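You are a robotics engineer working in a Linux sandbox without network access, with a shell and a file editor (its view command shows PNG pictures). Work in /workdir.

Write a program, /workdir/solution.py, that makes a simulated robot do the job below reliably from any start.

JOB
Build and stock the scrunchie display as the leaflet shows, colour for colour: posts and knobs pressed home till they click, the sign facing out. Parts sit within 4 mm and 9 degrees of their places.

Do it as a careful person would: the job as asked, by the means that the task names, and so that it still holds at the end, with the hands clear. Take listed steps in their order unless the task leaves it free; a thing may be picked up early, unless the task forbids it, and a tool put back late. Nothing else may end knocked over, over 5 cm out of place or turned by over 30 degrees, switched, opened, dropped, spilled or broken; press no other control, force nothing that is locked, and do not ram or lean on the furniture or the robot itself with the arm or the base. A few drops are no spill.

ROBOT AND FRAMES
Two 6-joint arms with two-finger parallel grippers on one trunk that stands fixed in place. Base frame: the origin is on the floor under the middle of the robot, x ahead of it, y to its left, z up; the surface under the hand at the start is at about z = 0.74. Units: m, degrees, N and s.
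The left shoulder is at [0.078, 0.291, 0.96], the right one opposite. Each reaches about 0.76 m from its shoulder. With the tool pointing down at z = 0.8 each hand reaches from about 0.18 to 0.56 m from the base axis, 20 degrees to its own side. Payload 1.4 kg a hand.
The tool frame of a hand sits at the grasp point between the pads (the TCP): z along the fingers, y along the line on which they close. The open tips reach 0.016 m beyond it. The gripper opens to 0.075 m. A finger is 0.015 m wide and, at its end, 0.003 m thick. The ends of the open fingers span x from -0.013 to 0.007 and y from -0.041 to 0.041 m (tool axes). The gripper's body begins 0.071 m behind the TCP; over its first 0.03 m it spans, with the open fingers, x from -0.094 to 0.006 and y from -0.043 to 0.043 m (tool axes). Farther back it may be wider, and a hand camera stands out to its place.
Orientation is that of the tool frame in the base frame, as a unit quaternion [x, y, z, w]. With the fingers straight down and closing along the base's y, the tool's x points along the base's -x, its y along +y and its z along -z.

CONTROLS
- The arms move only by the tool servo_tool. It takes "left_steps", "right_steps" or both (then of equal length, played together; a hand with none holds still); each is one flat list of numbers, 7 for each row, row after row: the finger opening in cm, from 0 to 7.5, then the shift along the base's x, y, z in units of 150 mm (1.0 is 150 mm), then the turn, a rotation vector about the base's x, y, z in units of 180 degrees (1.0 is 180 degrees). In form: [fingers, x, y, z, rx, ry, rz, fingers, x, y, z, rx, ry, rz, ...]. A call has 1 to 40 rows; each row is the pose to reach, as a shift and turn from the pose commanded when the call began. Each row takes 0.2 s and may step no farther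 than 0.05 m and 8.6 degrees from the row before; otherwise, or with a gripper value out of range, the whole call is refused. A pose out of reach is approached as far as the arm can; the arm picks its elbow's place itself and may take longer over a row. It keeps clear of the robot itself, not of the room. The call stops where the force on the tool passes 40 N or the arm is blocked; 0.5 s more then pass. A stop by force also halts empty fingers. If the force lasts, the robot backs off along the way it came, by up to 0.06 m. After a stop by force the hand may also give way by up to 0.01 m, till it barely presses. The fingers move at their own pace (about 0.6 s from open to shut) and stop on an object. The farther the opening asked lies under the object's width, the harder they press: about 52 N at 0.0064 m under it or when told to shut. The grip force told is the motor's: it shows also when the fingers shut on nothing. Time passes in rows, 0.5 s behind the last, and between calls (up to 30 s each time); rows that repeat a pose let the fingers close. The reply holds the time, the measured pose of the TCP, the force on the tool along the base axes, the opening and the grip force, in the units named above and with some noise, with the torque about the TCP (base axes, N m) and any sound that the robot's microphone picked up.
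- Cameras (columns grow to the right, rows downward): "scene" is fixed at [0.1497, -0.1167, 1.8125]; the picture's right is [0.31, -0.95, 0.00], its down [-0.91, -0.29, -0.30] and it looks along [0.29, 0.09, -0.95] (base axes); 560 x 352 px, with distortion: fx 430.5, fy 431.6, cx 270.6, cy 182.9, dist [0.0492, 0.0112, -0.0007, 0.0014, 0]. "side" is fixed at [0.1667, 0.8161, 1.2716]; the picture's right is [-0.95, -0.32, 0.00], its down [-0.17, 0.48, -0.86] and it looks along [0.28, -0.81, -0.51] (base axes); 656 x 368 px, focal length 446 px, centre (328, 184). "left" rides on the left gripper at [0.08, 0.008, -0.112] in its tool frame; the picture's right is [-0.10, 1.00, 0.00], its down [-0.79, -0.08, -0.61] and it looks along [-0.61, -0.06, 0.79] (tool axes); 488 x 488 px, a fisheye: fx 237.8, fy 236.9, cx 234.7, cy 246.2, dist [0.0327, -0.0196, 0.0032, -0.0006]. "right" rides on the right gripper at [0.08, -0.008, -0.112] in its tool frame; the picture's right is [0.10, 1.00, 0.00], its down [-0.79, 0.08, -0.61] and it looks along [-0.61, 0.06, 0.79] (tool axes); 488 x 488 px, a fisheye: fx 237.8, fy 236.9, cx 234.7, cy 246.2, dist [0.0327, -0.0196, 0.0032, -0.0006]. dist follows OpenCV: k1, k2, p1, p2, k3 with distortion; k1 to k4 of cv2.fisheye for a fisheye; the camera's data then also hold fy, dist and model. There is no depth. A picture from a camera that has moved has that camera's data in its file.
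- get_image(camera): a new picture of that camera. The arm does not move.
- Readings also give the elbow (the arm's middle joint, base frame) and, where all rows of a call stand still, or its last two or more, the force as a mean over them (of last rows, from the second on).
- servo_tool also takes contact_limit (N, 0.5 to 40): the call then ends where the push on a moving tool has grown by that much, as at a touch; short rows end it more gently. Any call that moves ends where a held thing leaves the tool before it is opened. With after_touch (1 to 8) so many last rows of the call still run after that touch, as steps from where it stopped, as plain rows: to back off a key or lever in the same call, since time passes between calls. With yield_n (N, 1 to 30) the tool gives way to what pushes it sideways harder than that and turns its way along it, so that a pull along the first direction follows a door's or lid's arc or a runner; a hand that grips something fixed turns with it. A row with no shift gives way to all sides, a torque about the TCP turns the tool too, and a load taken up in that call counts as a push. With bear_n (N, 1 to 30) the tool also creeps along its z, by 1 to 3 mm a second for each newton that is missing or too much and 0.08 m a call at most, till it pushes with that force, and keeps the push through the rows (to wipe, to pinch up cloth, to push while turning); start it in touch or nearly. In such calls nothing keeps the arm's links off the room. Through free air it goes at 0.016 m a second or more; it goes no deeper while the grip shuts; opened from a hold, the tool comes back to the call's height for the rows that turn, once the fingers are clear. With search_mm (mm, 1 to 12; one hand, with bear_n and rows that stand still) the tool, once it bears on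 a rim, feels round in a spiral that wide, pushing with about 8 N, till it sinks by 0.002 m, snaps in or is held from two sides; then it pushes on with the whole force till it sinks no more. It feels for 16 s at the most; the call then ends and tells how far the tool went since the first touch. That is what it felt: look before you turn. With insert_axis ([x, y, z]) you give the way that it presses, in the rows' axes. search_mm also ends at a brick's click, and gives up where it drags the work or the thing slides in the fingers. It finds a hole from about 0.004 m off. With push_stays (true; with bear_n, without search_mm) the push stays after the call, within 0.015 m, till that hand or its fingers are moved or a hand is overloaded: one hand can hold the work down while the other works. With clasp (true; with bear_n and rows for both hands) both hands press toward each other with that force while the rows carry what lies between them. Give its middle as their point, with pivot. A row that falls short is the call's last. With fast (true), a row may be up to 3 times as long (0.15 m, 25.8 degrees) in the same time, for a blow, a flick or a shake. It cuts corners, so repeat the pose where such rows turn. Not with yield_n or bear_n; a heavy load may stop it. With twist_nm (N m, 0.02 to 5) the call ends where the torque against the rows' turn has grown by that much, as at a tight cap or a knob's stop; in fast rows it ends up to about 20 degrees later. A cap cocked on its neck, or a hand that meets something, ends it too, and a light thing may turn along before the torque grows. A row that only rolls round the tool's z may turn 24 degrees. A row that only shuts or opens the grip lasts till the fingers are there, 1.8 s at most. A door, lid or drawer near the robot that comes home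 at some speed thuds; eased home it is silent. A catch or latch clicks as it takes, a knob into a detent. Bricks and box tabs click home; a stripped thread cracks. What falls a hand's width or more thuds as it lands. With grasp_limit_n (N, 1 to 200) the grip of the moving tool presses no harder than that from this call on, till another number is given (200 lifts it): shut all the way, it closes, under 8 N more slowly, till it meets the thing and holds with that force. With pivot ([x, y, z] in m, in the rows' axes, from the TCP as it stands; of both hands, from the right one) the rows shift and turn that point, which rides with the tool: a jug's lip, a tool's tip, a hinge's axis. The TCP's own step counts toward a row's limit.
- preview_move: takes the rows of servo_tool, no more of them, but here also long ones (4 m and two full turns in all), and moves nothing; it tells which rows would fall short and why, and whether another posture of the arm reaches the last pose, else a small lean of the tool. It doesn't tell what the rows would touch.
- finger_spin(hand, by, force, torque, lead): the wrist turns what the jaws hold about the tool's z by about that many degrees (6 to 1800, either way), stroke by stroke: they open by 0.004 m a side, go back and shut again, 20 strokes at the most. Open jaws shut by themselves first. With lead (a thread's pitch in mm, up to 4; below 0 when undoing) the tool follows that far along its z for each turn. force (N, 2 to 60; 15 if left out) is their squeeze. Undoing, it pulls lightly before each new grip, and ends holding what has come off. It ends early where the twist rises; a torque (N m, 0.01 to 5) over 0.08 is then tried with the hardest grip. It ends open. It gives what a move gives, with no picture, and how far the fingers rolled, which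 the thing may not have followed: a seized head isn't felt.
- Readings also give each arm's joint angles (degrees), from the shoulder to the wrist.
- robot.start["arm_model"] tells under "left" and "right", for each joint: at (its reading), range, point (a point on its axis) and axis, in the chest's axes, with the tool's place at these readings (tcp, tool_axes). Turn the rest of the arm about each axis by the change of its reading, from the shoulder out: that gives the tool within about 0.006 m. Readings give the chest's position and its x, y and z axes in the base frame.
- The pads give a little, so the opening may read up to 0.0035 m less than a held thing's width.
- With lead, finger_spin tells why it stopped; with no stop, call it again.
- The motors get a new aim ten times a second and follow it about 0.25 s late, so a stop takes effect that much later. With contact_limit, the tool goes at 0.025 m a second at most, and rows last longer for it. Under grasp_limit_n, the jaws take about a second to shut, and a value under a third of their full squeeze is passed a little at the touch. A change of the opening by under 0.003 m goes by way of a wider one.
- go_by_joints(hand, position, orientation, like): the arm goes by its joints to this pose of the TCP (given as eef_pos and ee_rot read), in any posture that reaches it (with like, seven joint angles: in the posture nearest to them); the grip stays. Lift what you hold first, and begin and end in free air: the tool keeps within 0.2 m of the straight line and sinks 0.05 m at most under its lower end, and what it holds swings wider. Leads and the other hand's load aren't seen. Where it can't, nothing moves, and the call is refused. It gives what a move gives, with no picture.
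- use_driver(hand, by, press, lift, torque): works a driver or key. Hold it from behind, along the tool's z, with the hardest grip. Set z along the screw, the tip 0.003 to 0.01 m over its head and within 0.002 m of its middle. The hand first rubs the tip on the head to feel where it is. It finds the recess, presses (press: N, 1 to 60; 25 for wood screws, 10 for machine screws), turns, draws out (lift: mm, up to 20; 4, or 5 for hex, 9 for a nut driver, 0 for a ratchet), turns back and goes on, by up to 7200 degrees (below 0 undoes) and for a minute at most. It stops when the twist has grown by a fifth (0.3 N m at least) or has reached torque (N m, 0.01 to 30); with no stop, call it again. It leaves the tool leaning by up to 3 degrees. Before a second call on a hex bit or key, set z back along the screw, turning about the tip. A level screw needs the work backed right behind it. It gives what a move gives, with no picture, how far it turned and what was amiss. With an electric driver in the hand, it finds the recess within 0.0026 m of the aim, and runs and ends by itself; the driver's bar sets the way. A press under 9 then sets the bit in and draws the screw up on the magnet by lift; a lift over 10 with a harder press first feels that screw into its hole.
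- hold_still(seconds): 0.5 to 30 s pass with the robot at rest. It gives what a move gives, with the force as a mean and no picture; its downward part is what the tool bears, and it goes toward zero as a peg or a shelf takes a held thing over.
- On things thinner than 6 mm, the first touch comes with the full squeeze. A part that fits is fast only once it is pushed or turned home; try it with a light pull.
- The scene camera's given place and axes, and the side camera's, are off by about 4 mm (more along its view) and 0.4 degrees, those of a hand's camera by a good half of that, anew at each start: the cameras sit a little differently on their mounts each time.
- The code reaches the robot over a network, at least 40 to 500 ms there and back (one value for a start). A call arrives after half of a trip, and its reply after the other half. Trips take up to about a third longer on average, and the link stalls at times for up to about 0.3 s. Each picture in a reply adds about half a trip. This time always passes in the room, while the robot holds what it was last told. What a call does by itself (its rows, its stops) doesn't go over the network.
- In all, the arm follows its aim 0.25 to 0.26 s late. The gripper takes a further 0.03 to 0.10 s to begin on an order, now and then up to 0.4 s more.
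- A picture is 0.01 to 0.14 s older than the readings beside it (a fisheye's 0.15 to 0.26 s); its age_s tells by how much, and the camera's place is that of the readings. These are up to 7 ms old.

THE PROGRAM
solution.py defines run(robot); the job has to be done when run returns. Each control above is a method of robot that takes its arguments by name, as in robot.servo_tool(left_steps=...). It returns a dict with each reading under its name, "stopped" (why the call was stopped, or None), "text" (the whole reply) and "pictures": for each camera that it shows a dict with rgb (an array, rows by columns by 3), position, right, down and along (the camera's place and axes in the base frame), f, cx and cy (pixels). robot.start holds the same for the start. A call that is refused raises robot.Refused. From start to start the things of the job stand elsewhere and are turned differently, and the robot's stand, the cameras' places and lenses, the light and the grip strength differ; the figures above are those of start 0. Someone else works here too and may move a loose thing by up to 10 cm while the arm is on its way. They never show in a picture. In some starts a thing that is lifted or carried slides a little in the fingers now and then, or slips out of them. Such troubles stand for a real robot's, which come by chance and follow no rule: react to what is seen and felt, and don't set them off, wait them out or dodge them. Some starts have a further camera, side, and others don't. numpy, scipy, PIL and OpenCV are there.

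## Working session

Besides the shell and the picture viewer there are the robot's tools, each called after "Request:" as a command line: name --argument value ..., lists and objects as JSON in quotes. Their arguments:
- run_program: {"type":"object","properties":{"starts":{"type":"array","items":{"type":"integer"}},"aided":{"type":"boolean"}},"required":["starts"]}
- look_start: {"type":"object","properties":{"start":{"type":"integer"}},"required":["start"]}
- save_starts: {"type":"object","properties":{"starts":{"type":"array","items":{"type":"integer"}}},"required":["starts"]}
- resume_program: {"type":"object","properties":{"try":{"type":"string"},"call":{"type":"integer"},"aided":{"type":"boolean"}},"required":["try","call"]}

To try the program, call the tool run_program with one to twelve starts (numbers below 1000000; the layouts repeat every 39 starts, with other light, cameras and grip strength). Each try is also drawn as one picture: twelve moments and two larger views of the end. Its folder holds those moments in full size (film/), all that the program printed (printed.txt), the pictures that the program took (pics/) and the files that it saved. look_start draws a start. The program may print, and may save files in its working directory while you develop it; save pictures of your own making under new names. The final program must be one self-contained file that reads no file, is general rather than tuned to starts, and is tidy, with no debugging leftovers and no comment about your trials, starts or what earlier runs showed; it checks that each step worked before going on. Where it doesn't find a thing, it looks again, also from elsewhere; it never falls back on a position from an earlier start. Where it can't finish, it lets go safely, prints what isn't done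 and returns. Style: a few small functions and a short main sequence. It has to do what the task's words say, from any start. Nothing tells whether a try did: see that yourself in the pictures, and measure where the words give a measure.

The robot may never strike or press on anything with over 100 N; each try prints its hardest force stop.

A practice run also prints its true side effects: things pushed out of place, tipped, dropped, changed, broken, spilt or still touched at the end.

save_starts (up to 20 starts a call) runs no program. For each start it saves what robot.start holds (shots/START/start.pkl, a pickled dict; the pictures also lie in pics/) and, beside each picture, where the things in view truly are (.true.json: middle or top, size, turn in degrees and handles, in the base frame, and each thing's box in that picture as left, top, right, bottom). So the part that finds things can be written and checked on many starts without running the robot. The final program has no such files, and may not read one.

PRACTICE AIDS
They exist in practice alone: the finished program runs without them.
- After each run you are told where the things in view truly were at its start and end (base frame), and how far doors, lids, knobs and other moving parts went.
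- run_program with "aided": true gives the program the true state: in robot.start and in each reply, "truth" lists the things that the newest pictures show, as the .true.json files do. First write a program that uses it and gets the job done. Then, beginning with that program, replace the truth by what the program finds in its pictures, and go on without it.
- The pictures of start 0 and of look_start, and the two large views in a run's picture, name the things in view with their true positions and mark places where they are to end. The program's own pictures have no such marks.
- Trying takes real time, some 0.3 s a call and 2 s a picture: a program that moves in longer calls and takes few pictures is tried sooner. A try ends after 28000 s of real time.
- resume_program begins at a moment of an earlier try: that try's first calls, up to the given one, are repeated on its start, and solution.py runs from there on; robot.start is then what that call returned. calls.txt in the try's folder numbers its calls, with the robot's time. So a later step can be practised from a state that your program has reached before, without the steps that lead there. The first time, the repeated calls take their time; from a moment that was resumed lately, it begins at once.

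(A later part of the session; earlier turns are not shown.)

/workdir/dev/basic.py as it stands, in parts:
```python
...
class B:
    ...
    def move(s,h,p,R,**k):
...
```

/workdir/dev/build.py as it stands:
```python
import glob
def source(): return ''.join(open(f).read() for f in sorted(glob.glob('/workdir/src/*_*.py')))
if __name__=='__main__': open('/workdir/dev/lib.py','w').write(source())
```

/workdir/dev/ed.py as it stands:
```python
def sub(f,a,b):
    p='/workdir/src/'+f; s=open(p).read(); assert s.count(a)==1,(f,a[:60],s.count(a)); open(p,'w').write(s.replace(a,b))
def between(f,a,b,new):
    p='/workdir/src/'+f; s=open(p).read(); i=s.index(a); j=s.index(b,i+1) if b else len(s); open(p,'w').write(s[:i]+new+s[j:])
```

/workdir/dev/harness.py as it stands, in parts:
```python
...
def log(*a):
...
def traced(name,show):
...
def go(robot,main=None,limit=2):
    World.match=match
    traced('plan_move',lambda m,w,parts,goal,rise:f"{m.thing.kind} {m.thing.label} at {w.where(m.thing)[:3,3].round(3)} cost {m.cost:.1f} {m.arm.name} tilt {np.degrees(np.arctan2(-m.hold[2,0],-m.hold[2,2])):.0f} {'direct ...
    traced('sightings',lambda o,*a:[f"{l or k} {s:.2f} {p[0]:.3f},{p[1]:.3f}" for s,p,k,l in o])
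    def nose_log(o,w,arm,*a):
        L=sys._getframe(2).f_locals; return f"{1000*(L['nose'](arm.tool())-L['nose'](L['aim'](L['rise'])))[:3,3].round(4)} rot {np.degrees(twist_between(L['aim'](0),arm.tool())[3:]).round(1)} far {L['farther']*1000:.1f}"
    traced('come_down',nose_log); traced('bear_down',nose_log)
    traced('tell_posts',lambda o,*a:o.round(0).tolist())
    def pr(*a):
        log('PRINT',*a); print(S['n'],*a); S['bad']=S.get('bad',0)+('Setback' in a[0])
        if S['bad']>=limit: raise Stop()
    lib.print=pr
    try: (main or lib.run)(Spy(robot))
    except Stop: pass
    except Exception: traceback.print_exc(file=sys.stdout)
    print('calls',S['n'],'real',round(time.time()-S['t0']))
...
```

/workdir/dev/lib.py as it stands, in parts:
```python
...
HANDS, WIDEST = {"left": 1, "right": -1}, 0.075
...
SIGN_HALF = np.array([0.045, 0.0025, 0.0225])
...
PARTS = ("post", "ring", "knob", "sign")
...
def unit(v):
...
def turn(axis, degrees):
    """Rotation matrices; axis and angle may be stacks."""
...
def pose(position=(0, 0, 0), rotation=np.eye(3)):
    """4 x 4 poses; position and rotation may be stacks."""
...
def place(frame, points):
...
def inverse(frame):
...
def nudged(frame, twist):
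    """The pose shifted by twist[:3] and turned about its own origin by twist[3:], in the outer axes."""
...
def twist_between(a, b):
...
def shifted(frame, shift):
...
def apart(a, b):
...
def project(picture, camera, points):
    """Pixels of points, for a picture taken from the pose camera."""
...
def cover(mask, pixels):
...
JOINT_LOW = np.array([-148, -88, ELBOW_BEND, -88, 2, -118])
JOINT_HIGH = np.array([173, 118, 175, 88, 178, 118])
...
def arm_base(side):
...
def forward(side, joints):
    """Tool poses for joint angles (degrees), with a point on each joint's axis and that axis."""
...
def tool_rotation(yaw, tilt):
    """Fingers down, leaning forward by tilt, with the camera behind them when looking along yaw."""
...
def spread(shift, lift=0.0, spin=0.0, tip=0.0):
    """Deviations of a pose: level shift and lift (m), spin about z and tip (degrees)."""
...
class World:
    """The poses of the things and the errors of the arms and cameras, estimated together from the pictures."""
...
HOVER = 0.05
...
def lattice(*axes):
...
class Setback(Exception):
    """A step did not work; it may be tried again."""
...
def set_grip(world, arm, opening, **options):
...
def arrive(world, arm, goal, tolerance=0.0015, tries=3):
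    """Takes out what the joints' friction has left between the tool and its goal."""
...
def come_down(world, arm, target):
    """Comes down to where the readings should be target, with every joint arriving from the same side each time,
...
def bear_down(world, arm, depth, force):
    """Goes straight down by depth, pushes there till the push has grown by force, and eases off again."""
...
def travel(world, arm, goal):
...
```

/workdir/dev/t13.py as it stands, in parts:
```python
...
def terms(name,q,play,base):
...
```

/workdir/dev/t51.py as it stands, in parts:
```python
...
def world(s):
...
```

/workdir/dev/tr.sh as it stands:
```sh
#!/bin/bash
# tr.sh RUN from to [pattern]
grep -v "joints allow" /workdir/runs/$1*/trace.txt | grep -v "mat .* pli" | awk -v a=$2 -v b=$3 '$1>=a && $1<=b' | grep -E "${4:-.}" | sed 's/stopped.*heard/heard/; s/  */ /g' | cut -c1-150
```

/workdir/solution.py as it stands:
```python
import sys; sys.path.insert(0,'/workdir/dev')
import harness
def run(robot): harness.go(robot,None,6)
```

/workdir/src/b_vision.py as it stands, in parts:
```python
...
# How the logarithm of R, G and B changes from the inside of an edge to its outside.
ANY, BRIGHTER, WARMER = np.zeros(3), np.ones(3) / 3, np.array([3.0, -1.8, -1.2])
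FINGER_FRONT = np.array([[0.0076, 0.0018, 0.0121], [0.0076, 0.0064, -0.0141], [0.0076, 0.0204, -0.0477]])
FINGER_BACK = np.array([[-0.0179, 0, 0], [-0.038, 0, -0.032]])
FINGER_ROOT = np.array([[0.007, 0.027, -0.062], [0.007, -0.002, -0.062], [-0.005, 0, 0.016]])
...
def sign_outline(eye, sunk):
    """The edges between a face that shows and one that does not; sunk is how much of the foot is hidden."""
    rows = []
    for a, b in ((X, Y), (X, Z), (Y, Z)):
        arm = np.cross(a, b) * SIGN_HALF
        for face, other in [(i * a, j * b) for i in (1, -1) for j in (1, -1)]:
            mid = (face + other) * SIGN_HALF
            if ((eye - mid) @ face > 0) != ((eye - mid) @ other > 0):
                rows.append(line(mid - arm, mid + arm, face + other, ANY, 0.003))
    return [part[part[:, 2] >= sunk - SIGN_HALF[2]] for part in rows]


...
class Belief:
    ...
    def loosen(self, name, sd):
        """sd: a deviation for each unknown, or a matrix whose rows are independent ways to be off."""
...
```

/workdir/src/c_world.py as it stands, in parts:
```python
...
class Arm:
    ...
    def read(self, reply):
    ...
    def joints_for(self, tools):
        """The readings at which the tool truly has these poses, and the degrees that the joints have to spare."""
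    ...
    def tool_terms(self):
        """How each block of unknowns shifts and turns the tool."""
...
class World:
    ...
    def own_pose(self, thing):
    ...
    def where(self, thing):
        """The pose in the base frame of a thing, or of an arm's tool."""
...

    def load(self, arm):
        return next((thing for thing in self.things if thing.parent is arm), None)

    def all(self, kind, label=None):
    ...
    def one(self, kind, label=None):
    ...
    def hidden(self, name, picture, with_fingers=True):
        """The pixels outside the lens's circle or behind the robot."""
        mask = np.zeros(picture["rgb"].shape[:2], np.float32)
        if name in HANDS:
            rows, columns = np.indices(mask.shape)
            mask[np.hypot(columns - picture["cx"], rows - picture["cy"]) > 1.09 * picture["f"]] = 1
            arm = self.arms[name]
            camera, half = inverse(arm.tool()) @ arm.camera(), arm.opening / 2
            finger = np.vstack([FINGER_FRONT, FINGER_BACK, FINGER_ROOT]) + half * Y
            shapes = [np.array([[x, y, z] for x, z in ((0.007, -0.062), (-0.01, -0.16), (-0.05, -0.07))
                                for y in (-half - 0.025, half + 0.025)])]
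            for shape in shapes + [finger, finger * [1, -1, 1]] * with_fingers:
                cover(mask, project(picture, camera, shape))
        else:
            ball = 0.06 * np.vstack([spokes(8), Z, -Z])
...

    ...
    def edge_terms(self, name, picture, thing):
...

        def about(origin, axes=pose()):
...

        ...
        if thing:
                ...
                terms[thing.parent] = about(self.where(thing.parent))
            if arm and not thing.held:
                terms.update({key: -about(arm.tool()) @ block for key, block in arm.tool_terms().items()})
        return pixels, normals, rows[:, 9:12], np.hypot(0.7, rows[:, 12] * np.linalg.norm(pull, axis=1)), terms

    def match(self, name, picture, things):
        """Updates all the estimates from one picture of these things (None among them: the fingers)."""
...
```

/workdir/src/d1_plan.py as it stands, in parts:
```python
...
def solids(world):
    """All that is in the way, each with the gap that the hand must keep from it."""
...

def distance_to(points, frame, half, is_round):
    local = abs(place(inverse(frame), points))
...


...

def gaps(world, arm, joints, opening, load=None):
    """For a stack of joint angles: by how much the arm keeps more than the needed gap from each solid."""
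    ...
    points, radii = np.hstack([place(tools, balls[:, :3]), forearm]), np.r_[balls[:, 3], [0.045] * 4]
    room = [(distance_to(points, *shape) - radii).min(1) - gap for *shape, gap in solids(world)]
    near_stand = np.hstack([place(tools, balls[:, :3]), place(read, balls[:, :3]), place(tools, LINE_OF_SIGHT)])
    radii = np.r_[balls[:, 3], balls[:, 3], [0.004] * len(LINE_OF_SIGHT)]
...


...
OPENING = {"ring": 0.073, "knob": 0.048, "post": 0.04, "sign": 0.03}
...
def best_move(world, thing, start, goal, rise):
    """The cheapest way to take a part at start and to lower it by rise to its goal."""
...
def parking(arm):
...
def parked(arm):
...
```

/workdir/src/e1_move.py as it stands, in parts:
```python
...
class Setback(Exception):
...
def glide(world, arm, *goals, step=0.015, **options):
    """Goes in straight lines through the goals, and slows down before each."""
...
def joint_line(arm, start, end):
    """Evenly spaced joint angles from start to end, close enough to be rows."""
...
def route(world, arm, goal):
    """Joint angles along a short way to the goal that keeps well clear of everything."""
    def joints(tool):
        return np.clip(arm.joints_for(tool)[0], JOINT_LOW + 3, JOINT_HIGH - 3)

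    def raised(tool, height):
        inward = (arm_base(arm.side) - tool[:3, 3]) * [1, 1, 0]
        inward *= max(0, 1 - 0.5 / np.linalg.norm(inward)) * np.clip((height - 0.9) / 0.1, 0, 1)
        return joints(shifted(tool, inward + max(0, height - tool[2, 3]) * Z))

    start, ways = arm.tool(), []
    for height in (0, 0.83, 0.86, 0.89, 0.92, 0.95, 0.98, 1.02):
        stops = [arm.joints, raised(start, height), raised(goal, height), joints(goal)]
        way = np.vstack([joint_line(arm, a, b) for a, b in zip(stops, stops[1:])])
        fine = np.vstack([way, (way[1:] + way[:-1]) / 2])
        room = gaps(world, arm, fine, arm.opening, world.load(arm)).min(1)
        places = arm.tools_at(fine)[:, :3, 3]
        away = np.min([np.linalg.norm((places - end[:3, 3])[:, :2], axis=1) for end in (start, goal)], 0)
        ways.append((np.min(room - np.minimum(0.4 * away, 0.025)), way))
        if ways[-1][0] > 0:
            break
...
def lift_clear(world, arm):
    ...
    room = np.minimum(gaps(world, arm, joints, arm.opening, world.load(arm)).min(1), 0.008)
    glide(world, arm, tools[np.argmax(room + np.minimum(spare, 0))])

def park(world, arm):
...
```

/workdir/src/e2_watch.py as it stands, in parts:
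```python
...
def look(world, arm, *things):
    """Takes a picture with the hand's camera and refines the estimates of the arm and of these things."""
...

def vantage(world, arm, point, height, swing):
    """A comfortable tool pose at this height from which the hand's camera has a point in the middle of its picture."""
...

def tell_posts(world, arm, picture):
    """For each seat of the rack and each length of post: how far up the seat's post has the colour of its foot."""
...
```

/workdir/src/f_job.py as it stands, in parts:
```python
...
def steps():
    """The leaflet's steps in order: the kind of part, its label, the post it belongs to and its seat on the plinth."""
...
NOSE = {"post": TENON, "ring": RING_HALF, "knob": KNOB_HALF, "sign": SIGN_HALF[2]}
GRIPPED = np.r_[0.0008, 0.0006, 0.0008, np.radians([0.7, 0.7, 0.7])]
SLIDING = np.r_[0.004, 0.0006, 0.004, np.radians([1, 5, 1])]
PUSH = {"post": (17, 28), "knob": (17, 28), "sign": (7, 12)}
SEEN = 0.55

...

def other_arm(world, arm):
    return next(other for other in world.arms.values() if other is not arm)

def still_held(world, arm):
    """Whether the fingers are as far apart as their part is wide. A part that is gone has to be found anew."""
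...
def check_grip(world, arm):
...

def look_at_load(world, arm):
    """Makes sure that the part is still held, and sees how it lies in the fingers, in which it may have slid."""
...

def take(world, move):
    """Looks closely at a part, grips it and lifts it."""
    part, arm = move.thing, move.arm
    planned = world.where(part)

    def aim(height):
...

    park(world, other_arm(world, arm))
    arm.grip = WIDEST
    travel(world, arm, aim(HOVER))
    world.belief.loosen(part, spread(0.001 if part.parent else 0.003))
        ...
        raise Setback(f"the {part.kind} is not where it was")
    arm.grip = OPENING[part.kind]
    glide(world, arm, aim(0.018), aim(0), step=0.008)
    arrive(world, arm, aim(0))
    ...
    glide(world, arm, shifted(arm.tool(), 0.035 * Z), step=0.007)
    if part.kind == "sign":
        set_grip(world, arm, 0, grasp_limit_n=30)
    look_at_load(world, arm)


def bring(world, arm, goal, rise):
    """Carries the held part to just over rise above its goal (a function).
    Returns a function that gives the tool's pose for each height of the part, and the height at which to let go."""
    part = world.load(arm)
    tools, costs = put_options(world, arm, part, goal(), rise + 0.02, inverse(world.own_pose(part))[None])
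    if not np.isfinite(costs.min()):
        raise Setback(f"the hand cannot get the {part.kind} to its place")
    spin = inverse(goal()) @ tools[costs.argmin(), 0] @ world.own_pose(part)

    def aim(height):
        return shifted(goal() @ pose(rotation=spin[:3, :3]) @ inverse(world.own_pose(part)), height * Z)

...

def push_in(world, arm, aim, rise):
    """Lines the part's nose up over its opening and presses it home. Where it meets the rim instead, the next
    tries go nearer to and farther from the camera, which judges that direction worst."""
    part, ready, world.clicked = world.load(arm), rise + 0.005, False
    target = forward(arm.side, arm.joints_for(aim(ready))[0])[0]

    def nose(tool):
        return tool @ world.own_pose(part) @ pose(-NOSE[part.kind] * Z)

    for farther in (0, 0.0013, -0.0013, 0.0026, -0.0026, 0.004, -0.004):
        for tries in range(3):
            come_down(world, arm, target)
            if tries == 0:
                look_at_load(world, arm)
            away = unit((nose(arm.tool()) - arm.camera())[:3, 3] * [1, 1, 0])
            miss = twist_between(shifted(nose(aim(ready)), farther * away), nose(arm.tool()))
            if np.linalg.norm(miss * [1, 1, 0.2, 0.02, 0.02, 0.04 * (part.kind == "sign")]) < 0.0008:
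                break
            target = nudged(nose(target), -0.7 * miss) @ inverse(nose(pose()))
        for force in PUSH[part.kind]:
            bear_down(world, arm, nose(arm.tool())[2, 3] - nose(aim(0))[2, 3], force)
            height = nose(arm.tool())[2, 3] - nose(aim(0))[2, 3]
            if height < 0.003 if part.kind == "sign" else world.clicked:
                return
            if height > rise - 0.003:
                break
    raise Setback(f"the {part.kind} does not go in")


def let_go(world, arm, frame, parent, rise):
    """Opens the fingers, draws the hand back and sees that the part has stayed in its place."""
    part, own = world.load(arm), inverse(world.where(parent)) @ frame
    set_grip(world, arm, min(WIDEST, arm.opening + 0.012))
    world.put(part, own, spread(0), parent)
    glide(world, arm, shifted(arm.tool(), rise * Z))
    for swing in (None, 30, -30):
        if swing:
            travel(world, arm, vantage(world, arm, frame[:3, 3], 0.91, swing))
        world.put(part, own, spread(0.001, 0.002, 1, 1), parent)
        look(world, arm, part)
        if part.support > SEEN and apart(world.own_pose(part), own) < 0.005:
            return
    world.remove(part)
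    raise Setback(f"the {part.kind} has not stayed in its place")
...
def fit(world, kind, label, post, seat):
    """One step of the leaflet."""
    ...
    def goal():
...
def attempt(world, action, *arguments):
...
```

```bash
cd /workdir/dev; git -C /workdir status >/dev/null 2>&1 || (cd /workdir && git init -q . 2>/dev/null); mkdir -p /workdir/bak && cp -r /workdir/src /workdir/bak/src_017; cat > /tmp/e.py <<'E'
import sys; sys.path.insert(0,'/workdir/dev')
from ed import *
sub('b_vision.py','''ANY, BRIGHTER, WARMER = np.zeros(3), np.ones(3) / 3, np.array([3.0, -1.8, -1.2])''','''ANY, BRIGHTER = np.zeros(3), np.ones(3) / 3
WARMER, LESS_GREEN = np.array([3.0, -1.8, -1.2]), np.array([0.75, -1.5, 0.75])''')
sub('b_vision.py','face + other, ANY, 0.003))','face + other, LESS_GREEN, 0.003))')
# other arm in the picture and in the estimate
between('c_world.py','''            camera, half = inverse(arm.tool())''','''        else:
            ball''','''            for owner in self.arms.values():
                half = owner.opening / 2
                finger = np.vstack([FINGER_FRONT, FINGER_BACK, FINGER_ROOT]) + half * Y
                body = np.array([[x, y, z] for x, z in ((0.007, -0.062), (-0.01, -0.16), (-0.05, -0.07))
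                                 for y in (-half - 0.025, half + 0.025)])
                camera = inverse(owner.tool()) @ arm.camera()
                for shape in [body] + [finger, finger * [1, -1, 1]] * with_fingers:
                    if owner is arm or np.min(unit(shape - camera[:3, 3]) @ camera[:3, 2]) > 0.2:
                        cover(mask, project(picture, camera, shape))
''')
sub('c_world.py','''            if arm and not thing.held:
                terms.update({key: -about(arm.tool()) @ block for key, block in arm.tool_terms().items()})
''','''            for mover, sign in ((arm, -1), (thing.parent, 1)):
                if isinstance(mover, Arm) and thing.parent is not arm:
                    terms.update({key: sign * about(mover.tool()) @ block for key, block in mover.tool_terms().items()})
''')
sub('c_world.py','''    def load(self, arm):''','''    def other(self, arm):
        return next(other for other in self.arms.values() if other is not arm)

    def load(self, arm):''')
sub('d1_plan.py','''def distance_to(''','''def arm_solids(arm):
    """An arm as something that is in the other one's way."""
    tool, links = arm.tool(), forward(arm.side, arm.joints)[1]
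    hand = [(tool @ pose([-0.02, 0, -0.03]), [0.03, 0.02, 0.035], False, 0.03),
            (tool @ pose([0.005, 0, -0.14]), [0.11, 0.05, 0.075], False, 0.03)]
    return hand + [(pose(point), [0.05] * 3, True, 0.03) for point in np.linspace(links[1:4], links[2:5], 4).reshape(-1, 3)]


def distance_to(''')
sub('d1_plan.py','def gaps(world, arm, joints, opening, load=None):','def gaps(world, arm, joints, opening, load=None, more=()):')
sub('d1_plan.py','for *shape, gap in solids(world)]\n    near_stand','for *shape, gap in (*solids(world), *more)]\n    near_stand')
between('e1_move.py','''    def joints(tool):''','''        places = arm''','''    def raised(tool, height):
        """The tool goes straight up while that is comfortable, and the shoulder lifts it the rest of the way."""
        lifts = np.linspace(0, max(0, height - tool[2, 3]), 12)
        joints, spare = arm.joints_for(pose(lifts[:, None] * Z) @ tool)
        last = np.flatnonzero(spare >= min(6, spare[0]))[-1]
        joints[last, 1] -= np.degrees((lifts[-1] - lifts[last]) / np.linalg.norm((tool[:3, 3] - arm_base(arm.side))[:2]))
        return np.clip(joints[last], JOINT_LOW + [2, 2, 10, 2, 2, 2], JOINT_HIGH - 2)

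    start, ways = arm.tool(), []
    for height in (0, 0.83, 0.86, 0.89, 0.92, 0.95, 0.98, 1.02, 1.06):
        stops = [arm.joints, raised(start, height), raised(goal, height), raised(goal, 0)]
        way = np.vstack([joint_line(arm, a, b) for a, b in zip(stops, stops[1:])])
        fine = np.vstack([way, (way[1:] + way[:-1]) / 2])
        room = gaps(world, arm, fine, max(arm.opening, arm.grip), world.load(arm), arm_solids(world.other(arm))).min(1)
''')
sub('e1_move.py','room + np.minimum(spare, 0))','room + np.minimum(spare - 3, 0))')
between('e2_watch.py','def vantage','def tell_posts','''def viewpoints(world, arm, point, heights, swings):
    """Tool poses at these heights from which the hand's camera has a point in the middle of its picture, swung
    aside from the direction in which the arm reaches for it, and how comfortable each is."""
    heading = np.degrees(np.arctan2(*(point - arm_base(arm.side))[1::-1]))
    heights, swings, tilts = np.array(list(product(heights, swings, range(0, 41, 10)))).T
    rotations = tool_rotation(heading + swings, tilts)
    sight = rotations @ unit(np.array([-0.3, 0, 1]))
    tools = pose(point - sight * ((point[2] - heights) / sight[:, 2])[:, None], rotations)
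    joints, spare = arm.joints_for(tools)
    room = gaps(world, arm, joints, WIDEST, None, arm_solids(world.other(arm))).min(1)
    return tools, np.minimum(spare, 12) + 1000 * np.minimum(room, 0.04) - abs(swings - swings.mean()) / 10 - tilts / 15


def vantage(world, arm, point, height, swing):
    tools, ease = viewpoints(world, arm, point, [height], swing + np.arange(-40, 41, 10))
    return tools[ease.argmax()]


def face_view(world, arm, sign):
    """A tool pose from which the hand's camera sees as much as it can of one of the sign's faces."""
    frame = world.where(sign)
    tools, ease = viewpoints(world, arm, frame[:3, 3], (0.85, 0.88, 0.92, 0.96), range(-150, 151, 15))
    eyes = (tools @ arm.mount)[:, :3, 3]
    rays = np.linspace(place(frame, lattice((-1, -0.5, 0.5, 1), [0], (-0.4, 1)).reshape(-1, 1, 3) * SIGN_HALF), eyes, 30)[2:]
    free = np.all([distance_to(rays, *shape) > 0 for *shape, _ in solids(world) + arm_solids(world.other(arm))], (0, 1))
    sight = eyes - frame[:3, 3]
    shown = free.mean(0) * np.minimum(abs(unit(sight) @ frame[:3, 1]), 0.7)
    return tools[np.argmax(np.minimum(ease, 32) + 60 * shown - 40 * np.linalg.norm(sight, axis=1))]


''')
between('f_job.py','def other_arm','def still_held','')
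between('f_job.py','def look_at_load','def take','''def follow(world, viewer, part, may_slide):
    """Sees how a held part lies in the fingers; a slide is believed where it explains the picture clearly better."""
    picture, fits = look(world, viewer), []
    before = world.belief.mean.copy(), world.belief.covariance.copy()
    for sd, penalty in [(GRIPPED, 0), (SLIDING, 0.06)][:1 + may_slide]:
        world.belief.mean, world.belief.covariance = (array.copy() for array in before)
        world.belief.loosen(part, sd * (0.5 + 10 * penalty))
        world.match(viewer.name, picture, [part])
        fits.append((part.support - penalty, world.belief.mean, world.belief.covariance))
    part.support, world.belief.mean, world.belief.covariance = max(fits, key=lambda fit: fit[0])


def look_at_load(world, arm):
    """The hand's own camera sees the sign only edge-on; where the other hand watches, that one judges its slides."""
    check_grip(world, arm)
    part, helper = world.load(arm), world.other(arm)
    if not parked(helper):
        follow(world, helper, part, True)
    follow(world, arm, part, part.kind != "sign")


''')
sub('f_job.py','''    park(world, other_arm(world, arm))
    arm.grip = WIDEST
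    travel''','''    park(world, world.other(arm))
    arm.grip = OPENING[part.kind]
    travel''')
sub('f_job.py','''    arm.grip = OPENING[part.kind]
    glide(world, arm, aim(0.018), aim(0), step=0.008)''','''    glide(world, arm, aim(0.018), aim(0), step=0.008)''')
E
python /tmp/e.py && python build.py && export OMP_NUM_THREADS=1 OPENBLAS_NUM_THREADS=1 && cat > t52.py <<'E'
# helper vantage for the sign on every layout
from t51 import *
def job(s):
    w=world(s); pl=w.where(w.one('plinth')); sg=w.one('sign'); goal=pl@list(steps())[-1][3]
    def put(a,T): a.joints=a.joints_for(T)[0]
    for a in w.arms.values(): put(a,parking(a))
    m=best_move(w,sg,w.where(sg),goal,0.03); out=f"{s}: {m.cost:.0f}{m.arm.name[0]}"
    def rep(a):
        T=face_view(w,a,sg); j,sp=a.joints_for(T[None]); fr=w.where(sg); eye=(T@a.mount)[:3,3]; more=arm_solids(w.other(a))
        rays=np.linspace(place(fr, lattice((-1, -0.5, 0.5, 1), [0], (-0.4, 1)).reshape(-1, 3) * SIGN_HALF), eye, 30)[2:]
        free=np.all([distance_to(rays, *shape) > 0 for *shape, _ in solids(w) + more], (0, 1))
        try: way=route(w,a,T); r=gaps(w,a,way,WIDEST,None,more).min()
        except Setback: r=-1
        return f" | sp {sp[0]:.0f} room {gaps(w,a,j,WIDEST,None,more).min()*1000:.0f}/{r*1000:.0f} free {free.mean():.2f} cos {abs(unit(eye-fr[:3,3])@fr[:3,1]):.2f} d {np.linalg.norm(eye-fr[:3,3]):.2f}"
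    out+=rep(m.arm)
    if np.isfinite(m.cost):
        w.put(sg,inverse(m.hold),GRIPPED,m.arm); put(m.arm,shifted(goal@m.hold,0.016*Z)); out+=rep(w.other(m.arm))
    return out
with Pool(2) as p:
    for o in p.map(job,[int(a) for a in sys.argv[1:]] or range(39)): print(o)
E
time python t52.py
```

```text
0: 5r | sp 27 room 42/42 free 1.00 cos 0.71 d 0.22 | sp 15 room 113/77 free 0.75 cos 0.88 d 0.41
1: 9l | sp 3 room 42/42 free 1.00 cos 0.68 d 0.31 | sp 43 room 53/43 free 1.00 cos 0.87 d 0.34
2: 18r | sp 16 room 41/41 free 1.00 cos 0.70 d 0.22 | sp 50 room 46/18 free 0.50 cos 0.87 d 0.34
3: 6r | sp 24 room 32/32 free 1.00 cos 0.73 d 0.22 | sp 45 room 36/36 free 0.25 cos 0.53 d 0.41
4: 6r | sp 19 room 48/48 free 1.00 cos 0.74 d 0.22 | sp 27 room 40/40 free 1.00 cos 0.71 d 0.41
5: 3l | sp 2 room 40/40 free 1.00 cos 0.70 d 0.26 | sp 19 room 39/35 free 1.00 cos 0.89 d 0.41
6: 3l | sp -5 room 44/6 free 1.00 cos 0.70 d 0.23 | sp 10 room 39/39 free 1.00 cos 0.88 d 0.41
7: 6r | sp 24 room 45/45 free 1.00 cos 0.74 d 0.23 | sp 49 room 28/28 free 1.00 cos 0.86 d 0.34
8: 3l | sp 13 room 39/39 free 1.00 cos 0.73 d 0.22 | sp 22 room 39/39 free 1.00 cos 0.88 d 0.41
9: 15l | sp 23 room 26/26 free 1.00 cos 0.85 d 0.27 | sp -4 room 80/80 free 1.00 cos 0.82 d 0.41
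10: 8r | sp 17 room 42/42 free 1.00 cos 0.71 d 0.22 | sp 47 room 66/66 free 1.00 cos 0.75 d 0.41
11: 9r | sp 11 room 45/45 free 1.00 cos 0.73 d 0.22 | sp 20 room 39/31 free 1.00 cos 0.87 d 0.41
12: 3l | sp 15 room 48/48 free 1.00 cos 0.73 d 0.23 | sp 21 room 39/39 free 1.00 cos 0.87 d 0.41
13: 4l | sp 12 room 44/44 free 1.00 cos 0.71 d 0.23 | sp 32 room 25/22 free 1.00 cos 0.89 d 0.34
14: infl | sp 0 room 55/55 free 1.00 cos 0.63 d 0.36
15: 4r | sp 32 room 33/33 free 1.00 cos 0.74 d 0.22 | sp 35 room 43/43 free 1.00 cos 0.87 d 0.34
16: 3l | sp 21 room 44/44 free 1.00 cos 0.74 d 0.22 | sp 24 room 39/39 free 1.00 cos 0.86 d 0.41
17: 9r | sp 15 room 42/42 free 1.00 cos 0.71 d 0.22 | sp 44 room 44/30 free 1.00 cos 0.86 d 0.34
18: 9r | sp 33 room 46/46 free 1.00 cos 0.74 d 0.23 | sp 42 room 36/36 free 0.50 cos 0.89 d 0.41
19: 7l | sp 13 room 49/49 free 1.00 cos 0.73 d 0.22 | sp 48 room 52/52 free 1.00 cos 0.90 d 0.34
20: 5r | sp 27 room 41/41 free 1.00 cos 0.72 d 0.22 | sp 35 room 59/48 free 1.00 cos 0.72 d 0.41
21: 3l | sp 21 room 43/43 free 1.00 cos 0.74 d 0.22 | sp 39 room 39/39 free 1.00 cos 0.78 d 0.41
22: 10r | sp 3 room 47/47 free 1.00 cos 0.73 d 0.22 | sp 50 room 37/27 free 1.00 cos 0.89 d 0.34
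23: 3l | sp 12 room 47/47 free 1.00 cos 0.73 d 0.22 | sp 21 room 39/39 free 1.00 cos 0.88 d 0.41
24: 9r | sp 11 room 45/45 free 1.00 cos 0.73 d 0.22 | sp 18 room 39/39 free 1.00 cos 0.87 d 0.34
25: 12r | sp 24 room 36/36 free 1.00 cos 0.76 d 0.24 | sp 39 room 49/43 free 1.00 cos 0.88 d 0.34
26: 3r | sp 33 room 39/39 free 1.00 cos 0.73 d 0.22 | sp 26 room 26/26 free 1.00 cos 0.89 d 0.34
27: 6r | sp 12 room 42/42 free 1.00 cos 0.71 d 0.22 | sp 14 room 53/53 free 1.00 cos 0.90 d 0.34
28: 6r | sp 16 room 41/41 free 1.00 cos 0.70 d 0.22 | sp 44 room 26/26 free 1.00 cos 0.88 d 0.34
29: infl | sp 20 room 85/49 free 1.00 cos 0.88 d 0.27
30: 10r | sp 3 room 47/47 free 1.00 cos 0.74 d 0.22 | sp 50 room 37/27 free 1.00 cos 0.89 d 0.34
31: 5r | sp 33 room 46/46 free 1.00 cos 0.74 d 0.22 | sp 36 room 78/77 free 0.62 cos 0.87 d 0.41
32: 5r | sp 36 room 43/43 free 1.00 cos 0.72 d 0.22 | sp 21 room 19/-1000 free 0.75 cos 0.88 d 0.41
33: 6r | sp 24 room 45/45 free 1.00 cos 0.73 d 0.22 | sp 49 room 28/28 free 1.00 cos 0.87 d 0.34
34: 6r | sp 21 room 45/45 free 1.00 cos 0.74 d 0.22 | sp 42 room 34/33 free 1.00 cos 0.87 d 0.34
35: 24r | sp 27 room 38/38 free 1.00 cos 0.70 d 0.22 | sp 50 room 59/41 free 0.75 cos 0.89 d 0.34
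36: 5r | sp 27 room 40/40 free 1.00 cos 0.72 d 0.23 | sp 40 room 39/32 free 1.00 cos 0.73 d 0.41
37: 10r | sp 3 room 47/47 free 1.00 cos 0.73 d 0.22 | sp 50 room 37/27 free 1.00 cos 0.89 d 0.34
38: 13l | sp 19 room 39/33 free 1.00 cos 0.82 d 0.24 | sp 40 room 28/13 free 0.25 cos 0.58 d 0.41
real	0m33.850s
user	0m59.643s
sys	0m1.412s
```

```bash
cd /workdir/dev; cp ../bak/src_017/c_world.py ../src/c_world.py; cp ../bak/src_017/d1_plan.py ../src/d1_plan.py; cat > /tmp/e.py <<'E'
import sys; sys.path.insert(0,'/workdir/dev')
from ed import *
sub('e1_move.py',', world.load(arm), arm_solids(world.other(arm)))',', world.load(arm))')
between('e2_watch.py','def viewpoints','def tell_posts','''def viewpoints(world, arm, point, heights, swings):
    """Tool poses at these heights from which the hand's camera has a point in the middle of its picture, swung
    aside from the direction in which the arm reaches for it, and how awkward each is."""
    heading = np.degrees(np.arctan2(*(point - arm_base(arm.side))[1::-1]))
    heights, swings, tilts = np.array(list(product(heights, swings, range(0, 41, 10)))).T
    rotations = tool_rotation(heading + swings, tilts)
    sight = rotations @ unit(np.array([-0.3, 0, 1]))
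    tools = pose(point - sight * ((point[2] - heights) / sight[:, 2])[:, None], rotations)
    joints, spare = arm.joints_for(tools)
    room = gaps(world, arm, joints, WIDEST).min(1)
    cramped = np.maximum(12 - spare, 0) + 1000 * np.maximum(0.035 - room, 0) + 100 * ((spare < 4) | (room < 0.012))
    return tools, cramped + abs(swings - swings.mean()) / 10 + tilts / 15


def vantage(world, arm, point, height, swing):
    tools, awkward = viewpoints(world, arm, point, [height], swing + np.arange(-40, 41, 10))
    return tools[awkward.argmin()]


def face_view(world, arm, sign):
    """A tool pose from which the hand's camera sees as much as it can of one of the sign's faces."""
    frame = world.where(sign)
    tools, awkward = viewpoints(world, arm, frame[:3, 3], (0.84, 0.87, 0.9, 0.93, 0.96), range(-150, 151, 15))
    eyes = (tools @ arm.mount)[:, :3, 3]
    rays = np.linspace(place(frame, lattice((-1, -0.5, 0.5, 1), [0], (0, 1)).reshape(-1, 1, 3) * SIGN_HALF), eyes, 30)[2:]
    free = np.all([distance_to(rays, *shape) > 0 for *shape, _ in solids(world)], (0, 1))
    sight = eyes - frame[:3, 3]
    shown = free.mean(0) * np.minimum(abs(unit(sight) @ frame[:3, 1]), 0.6)
    return tools[np.argmin(awkward - 100 * shown + 40 * np.linalg.norm(sight, axis=1))]


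''')
between('f_job.py','def follow','def take','''def look_at_load(world, arm):
    """Makes sure that the part is still held, and sees how it lies in the fingers. That it has slid in them is
    believed where this explains the picture clearly better."""
    check_grip(world, arm)
    picture, part, belief, fits = look(world, arm), world.load(arm), world.belief, []
    before = belief.mean, belief.covariance
    for sd, doubt in ((GRIPPED / 2, 0), (SLIDING, 0.06)):
        belief.mean, belief.covariance = (array.copy() for array in before)
        belief.loosen(part, sd)
        world.match(arm.name, picture, [part])
        fits.append((part.support - doubt, belief.mean, belief.covariance))
    part.support, belief.mean, belief.covariance = max(fits, key=lambda fit: fit[0])


''')
sub('f_job.py','''    park(world, world.other(arm))
''','''    park(world, next(other for other in world.arms.values() if other is not arm))
''')
E
python /tmp/e.py && python build.py && export OMP_NUM_THREADS=1 OPENBLAS_NUM_THREADS=1 && cat > t52.py <<'E'
# face view for the sign in its slot on every layout
from t51 import *
def job(s):
    w=world(s); pl=w.where(w.one('plinth')); sg=w.one('sign'); seat=list(steps())[-1][3]; goal=pl@seat
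    def put(a,T): a.joints=a.joints_for(T)[0]
    for a in w.arms.values(): put(a,parking(a))
    out=f"{s}: "
    def rep(a):
        T=face_view(w,a,sg); j,sp=a.joints_for(T[None]); fr=w.where(sg); eye=(T@a.mount)[:3,3]
        rays=np.linspace(place(fr, lattice((-1, -0.5, 0.5, 1), [0], (0, 1)).reshape(-1, 3) * SIGN_HALF), eye, 30)[2:]
        free=np.all([distance_to(rays, *shape) > 0 for *shape, _ in solids(w)], (0, 1))
        return f"|{free.mean():.1f} {abs(unit(eye-fr[:3,3])@fr[:3,1]):.1f} {np.linalg.norm(eye-fr[:3,3]):.2f}"
    for a in w.arms.values(): out+=rep(a)
    w.put(sg,seat,GRIPPED,w.one('plinth'))
    for a in w.arms.values(): out+=rep(a)
    return out
with Pool(2) as p:
    o=p.map(job,[int(a) for a in sys.argv[1:]] or range(39))
    for x in o:
        if any(float(q.split()[0])*min(0.6,float(q.split()[1]))<0.45 for q in x.split('|')[1:]): print(x)
E
time python t52.py; cat > t53.py <<'E'
# slide test: false slides and recovery from made-up ones
from dbg import *
import sys,lib,copy
from multiprocessing import Pool
def job(f):
    w,name,pic,T=pickle.load(open(f,'rb'))
    if name=='scene' or not w.load(w.arms[name]): return None
    raw=open(f,'rb').read(); out=[]
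    for dx,dz,dr in ((0,0,0),(0,0.003,0),(0,0.006,0),(0.004,0.003,0),(-0.004,0.003,0),(0,0,8),(0,0,-8)):
        w,name,pic,T=pickle.loads(raw); a=w.arms[name]; t=w.load(a)
        def lk(w,a): w.match(name,pic,[None,w.one('mat'),w.one('plinth'),w.one('rack')]); return pic
        lib.look=lk; own=w.own_pose(t); nose=lambda:(w.own_pose(t)@pose(-NOSE[t.kind]*Z))[:3,3]; n0=nose()
        t.frame=pose([-dx,0,-dz],turn(Y,dr))@t.frame
        look_at_load(w,a)
        if not out: ref=nose(); out.append(np.linalg.norm(ref-n0)*1000)
        else: out.append(np.linalg.norm((a.tool()[:3,:3]@(nose()-ref))[:2])*1000)
    return t.kind,f[-24:],out
if __name__=='__main__':
  F=[f for r in ('017_start1','017_start4','017_start5') for f in sorted(glob.glob(f'/workdir/runs/{r}/snap/*.pkl'))]
  with Pool(2) as p: R=[r for r in p.map(job,F) if r]
  np.set_printoptions(precision=1,suppress=True)
  for k in PARTS:
    A=np.array([r[2] for r in R if r[0]==k]); print(k,len(A),'med',np.median(A,0),'p90',np.percentile(A,90,0),'max',A.max(0))
E
time python t53.py
```

```text
0: |1.0 0.7 0.23|1.0 0.8 0.23|1.0 0.4 0.31|1.0 0.6 0.23
2: |1.0 0.8 0.23|1.0 0.8 0.23|1.0 0.5 0.23|1.0 0.4 0.29
27: |1.0 0.8 0.23|1.0 0.8 0.23|1.0 0.6 0.23|0.6 0.7 0.34
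post 28 med [0.3 2.  3.  0.6 1.8 2.4 1.9] p90 [1.  2.3 4.4 1.6 3.7 6.9 6.7] max [1.4 4.4 4.7 4.4 5.5 7.6 8.1]
ring 81 med [0.3 1.5 2.9 0.7 3.9 2.5 2.3] p90 [0.8 1.9 3.9 1.7 4.5 2.7 2.5] max [1.9 2.3 5.5 7.2 4.7 4.3 3.5]
knob 28 med [0.2 1.7 2.7 0.5 3.4 2.3 2.1] p90 [0.7 2.2 4.  1.  4.3 2.4 2.4] max [1.2 3.  4.8 3.5 6.  3.2 7. ]
sign 17 med [0.2 2.  3.9 1.  4.1 5.7 4.9] p90 [0.8 2.1 4.3 1.9 4.9 6.5 6.4] max [1.9 2.4 4.6 1.9 4.9 7.3 8.4]
real	0m31.985s
user	0m58.254s
sys	0m2.554s

real	3m14.893s
user	5m35.989s
sys	0m18.402s
```

```bash
cd /workdir; dev/tr.sh 017_start3 318 373 "plan_move|kno|bear_down" | cut -c1-120
```

```text
319 plan_move knob None at [ 0.414 -0.26 0.764] cost 4.1 right tilt 15 direct
324 right kno 0.82/1.0 [-0.8 -0.5 -0.1][0. 0. 0.] 
324 sightings ['knob 0.94 0.316,-0.198', 'knob 0.84 0.414,-0.260']
327 right kno 0.77/1.0 [-0. 0.1 -0. ][0. 0. 0.] 
335 right kno 0.86/0.5 [0.6 0.2 2.6][ 0. -0. -0.] 
335 right kno 0.75/0.5 [1.3 0.3 1.5][ 0. -0. -0.] 
338 right kno 0.81/0.5 [0.4 0.3 2.9][ 0. -0. -0.] 
338 right kno 0.73/0.5 [1.2 0.6 1.5][ 0. -0. -0.] 
341 right kno 0.57/0.6 [ 0.5 -0.3 -3.6][-0. 0. 0.] 
341 right kno 0.71/0.5 [1.1 0.6 1.3][ 0. -0. -0.] 
342 bear_down [-1.4 -0.5 -8.4] rot [ 0.1 -0.5 0.2] far 0.0
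343 bear_down [-2. -0.7 -7.8] rot [ 0.4 -0.6 -0.1] far 0.0
346 right kno 0.60/0.6 [ 2.1 0.5 -1.9][-0. -0. 0.] 
346 right kno 0.62/0.5 [0.2 0.3 0.1][ 0. -0. -0.] 
349 bear_down [-2.5 -0.4 -9.7] rot [-0.6 1.6 0.2] far 1.3
350 bear_down [ -2.5 -0.1 -11.5] rot [-0.2 0.6 0.2] far 1.3
353 right kno 0.67/0.6 [ 3.5 1.7 -1.2][ 0. -0. -0.] 
353 right kno 0.59/0.5 [ 0.5 -0.7 0. ][-0. -0. 0.] 
356 bear_down [-2. -0.4 -9.6] rot [ 0. -0.4 -0. ] far -1.3
357 bear_down [ -2.2 -0.4 -10.9] rot [ 0.3 -0.8 -0.2] far -1.3
360 right kno 0.74/0.6 [1.4 0.6 2.5][ 0. -0. -0.] 
360 right kno 0.56/0.5 [0.2 0.8 0.5][ 0. -0. -0.] 
363 bear_down [-2.3 0.5 -1.5] rot [-0. 0.4 0.1] far 2.6
366 right kno 0.81/0.5 [0.7 0.3 3. ][ 0. -0. -0.] 
366 right kno 0.70/0.6 [1.2 0.6 1. ][ 0. -0. 0.] 
369 bear_down [-0.7 0.3 -9.7] rot [ 0.4 -0.3 -0.1] far -2.6
373 right kno 0.73/1.0 [-0.1 0. -0.4][ 0. 0. -0.] 
373 plan_move knob None at [ 0.314 -0.202 0.764] cost 3.3 right tilt 15 direct
```

```bash
cd /workdir/dev; cat > /tmp/e.py <<'E'
import sys; sys.path.insert(0,'/workdir/dev')
from ed import *
sub('f_job.py','PUSH = {"post": (17, 28), "knob": (17, 28), "sign": (7, 12)}\n','')
between('f_job.py','def push_in','def let_go','''def push_in(world, arm, aim, rise):
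    """Lines the nose of a post or knob up over its place and presses it till it clicks. Where it meets the rim
    instead, the next tries go nearer to and farther from the camera, which judges that direction worst."""
    part, ready, world.clicked = world.load(arm), rise + 0.005, False
    target = forward(arm.side, arm.joints_for(aim(ready))[0])[0]

    def nose(tool):
        return tool @ world.own_pose(part) @ pose(-NOSE[part.kind] * Z)

    for farther in np.array([0, 1, -1, 2, -2, 3, -3, 4, -4]) * 0.0014:
        for tries in range(3):
            come_down(world, arm, target)
            if tries == 0:
                look_at_load(world, arm)
            away = unit((nose(arm.tool()) - arm.camera())[:3, 3] * [1, 1, 0])
            miss = twist_between(shifted(nose(aim(ready)), farther * away), nose(arm.tool()))
            if np.linalg.norm(miss * [1, 1, 0.2, 0.02, 0.02, 0]) < 0.0008:
                break
            target = nudged(nose(target), -0.7 * miss) @ inverse(nose(pose()))
        for force in (17, 28):
            bear_down(world, arm, nose(arm.tool())[2, 3] - nose(aim(0))[2, 3], force)
            if world.clicked:
                return
            if abs(nose(arm.tool())[2, 3] - nose(aim(rise))[2, 3]) < 0.003:
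                break
    raise Setback(f"the {part.kind} does not go in")


def slot_in(world, arm, aim, rise):
    """Stands the sign on a corner, wipes it across and then along its slot till it drops in, and presses it down."""
    sign = world.load(arm)

    def tool(along, across, height, tip):
        own = world.own_pose(sign)
        return aim(height) @ own @ pose([along, across, 0], turn(Y, tip)) @ inverse(own)

    for reach in (0.004, -0.004, 0.007, -0.007):
        tip = 3.5 * np.sign(reach)
        glide(world, arm, tool(-reach, 0, rise + 0.008, tip), step=0.008)
        look_at_load(world, arm)
        arrive(world, arm, tool(-reach, 0, rise + 0.007, tip))
        glide(world, arm, *(tool(-reach, across, rise - 0.003, tip) for across in (0, 0.004, -0.004, 0)), step=0.0015)
        glide(world, arm, tool(-reach, 0, rise - 0.007, tip), tool(reach, 0, rise - 0.007, tip), tool(0, 0, 0, 0), step=0.0015)
        bear_down(world, arm, 0.003, 12)
        if (arm.tool() - aim(0))[2, 3] < 0.003 and (world.where(sign) - aim(0) @ world.own_pose(sign))[2, 3] < 0.003:
            return
    raise Setback("the sign does not go in")


''')
sub('f_job.py','''        push_in(world, arm, aim, rise)
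''','''        (slot_in if kind == "sign" else push_in)(world, arm, aim, rise)
''')
sub('f_job.py','''        set_grip(world, arm, 0, grasp_limit_n=30)''','''        set_grip(world, arm, 0, grasp_limit_n=200)''')
sub('f_job.py','''    for swing in (None, 30, -30):
        if swing:
            travel(world, arm, vantage(world, arm, frame[:3, 3], 0.91, swing))
        world.put(part, own, spread(0.001, 0.002, 1, 1), parent)
        look(world, arm, part)
        if part.support > SEEN and apart(world.own_pose(part), own) < 0.005:
            return
''','''    if part.kind == "sign":
        world.put(part, shifted(own, 0.003 * Z), spread(0.002, 0.005, 1, 1), parent)
        travel(world, arm, face_view(world, arm, part))
        look(world, arm, part)
        if part.support > SEEN and (world.own_pose(part) - own)[2, 3] > 0.004:
            world.put(part, world.where(part), spread(0.004, 0.001, 2))
            raise Setback("the sign stands beside its slot")
        own = world.own_pose(part)
    for swing in (None, 30, -30):
        if swing:
            travel(world, arm, vantage(world, arm, frame[:3, 3], 0.91, swing))
        world.put(part, own, spread(0.001, 0.002, 1, 1), parent)
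        look(world, arm, part)
        if part.support > SEEN and apart(world.own_pose(part), own) < 0.005:
            return
''')
sub('f_job.py','''    part, arm = move.thing, move.arm
    planned = world.where(part)
''','''    part, arm = move.thing, move.arm
''')
sub('f_job.py','''    arm.grip = OPENING[part.kind]
    travel(world, arm, aim(HOVER))''','''    arm.grip = OPENING[part.kind]
    if part.kind == "sign":
        travel(world, arm, face_view(world, arm, part))
        world.belief.loosen(part, np.r_[world.own_pose(part)[:3, 0] * 0.008, 0, 0, 0][None])
        look(world, arm, part)
    planned = world.where(part)
    travel(world, arm, aim(HOVER))''')
E
python /tmp/e.py && python build.py; python - <<'E'
s=open('/workdir/dev/harness.py').read()
s=s.replace("""        L=sys._getframe(2).f_locals; return""","""        L=sys._getframe(2).f_locals
        if 'nose' not in L: return ''
        return""")
s=s.replace("""    traced('tell_posts'""","""    _glide=lib.glide
    def glide(w,arm,*a,**k):
        o=_glide(w,arm,*a,**k); L=sys._getframe(1).f_locals
        if sys._getframe(1).f_code.co_name=='slot_in': log('  wipe',dbg.fmt(twist_between(pose(),inverse(L['aim'](0)@w.own_pose(L['sign']))@w.where(L['sign']))),'F',o[arm.name+'_ft_force'],'lag',(1000*(arm.command-arm.read_tool)[:3,3]).round(1))
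        return o
    lib.glide=glide
    traced('tell_posts'""")
open('/workdir/dev/harness.py','w').write(s)
E
cat > signonly.py <<'E'
import sys; sys.path.insert(0,'/workdir/dev')
import harness, lib
from harness import *
def main(robot):
    w=World(robot); lib.attempt(w,lib.prepare); S_=list(lib.steps())
    lib.attempt(w,lib.fit,*S_[-1])
def run(robot): harness.go(robot,main,3)
E
cp signonly.py ../solution.py
```

```text
(no output)
```

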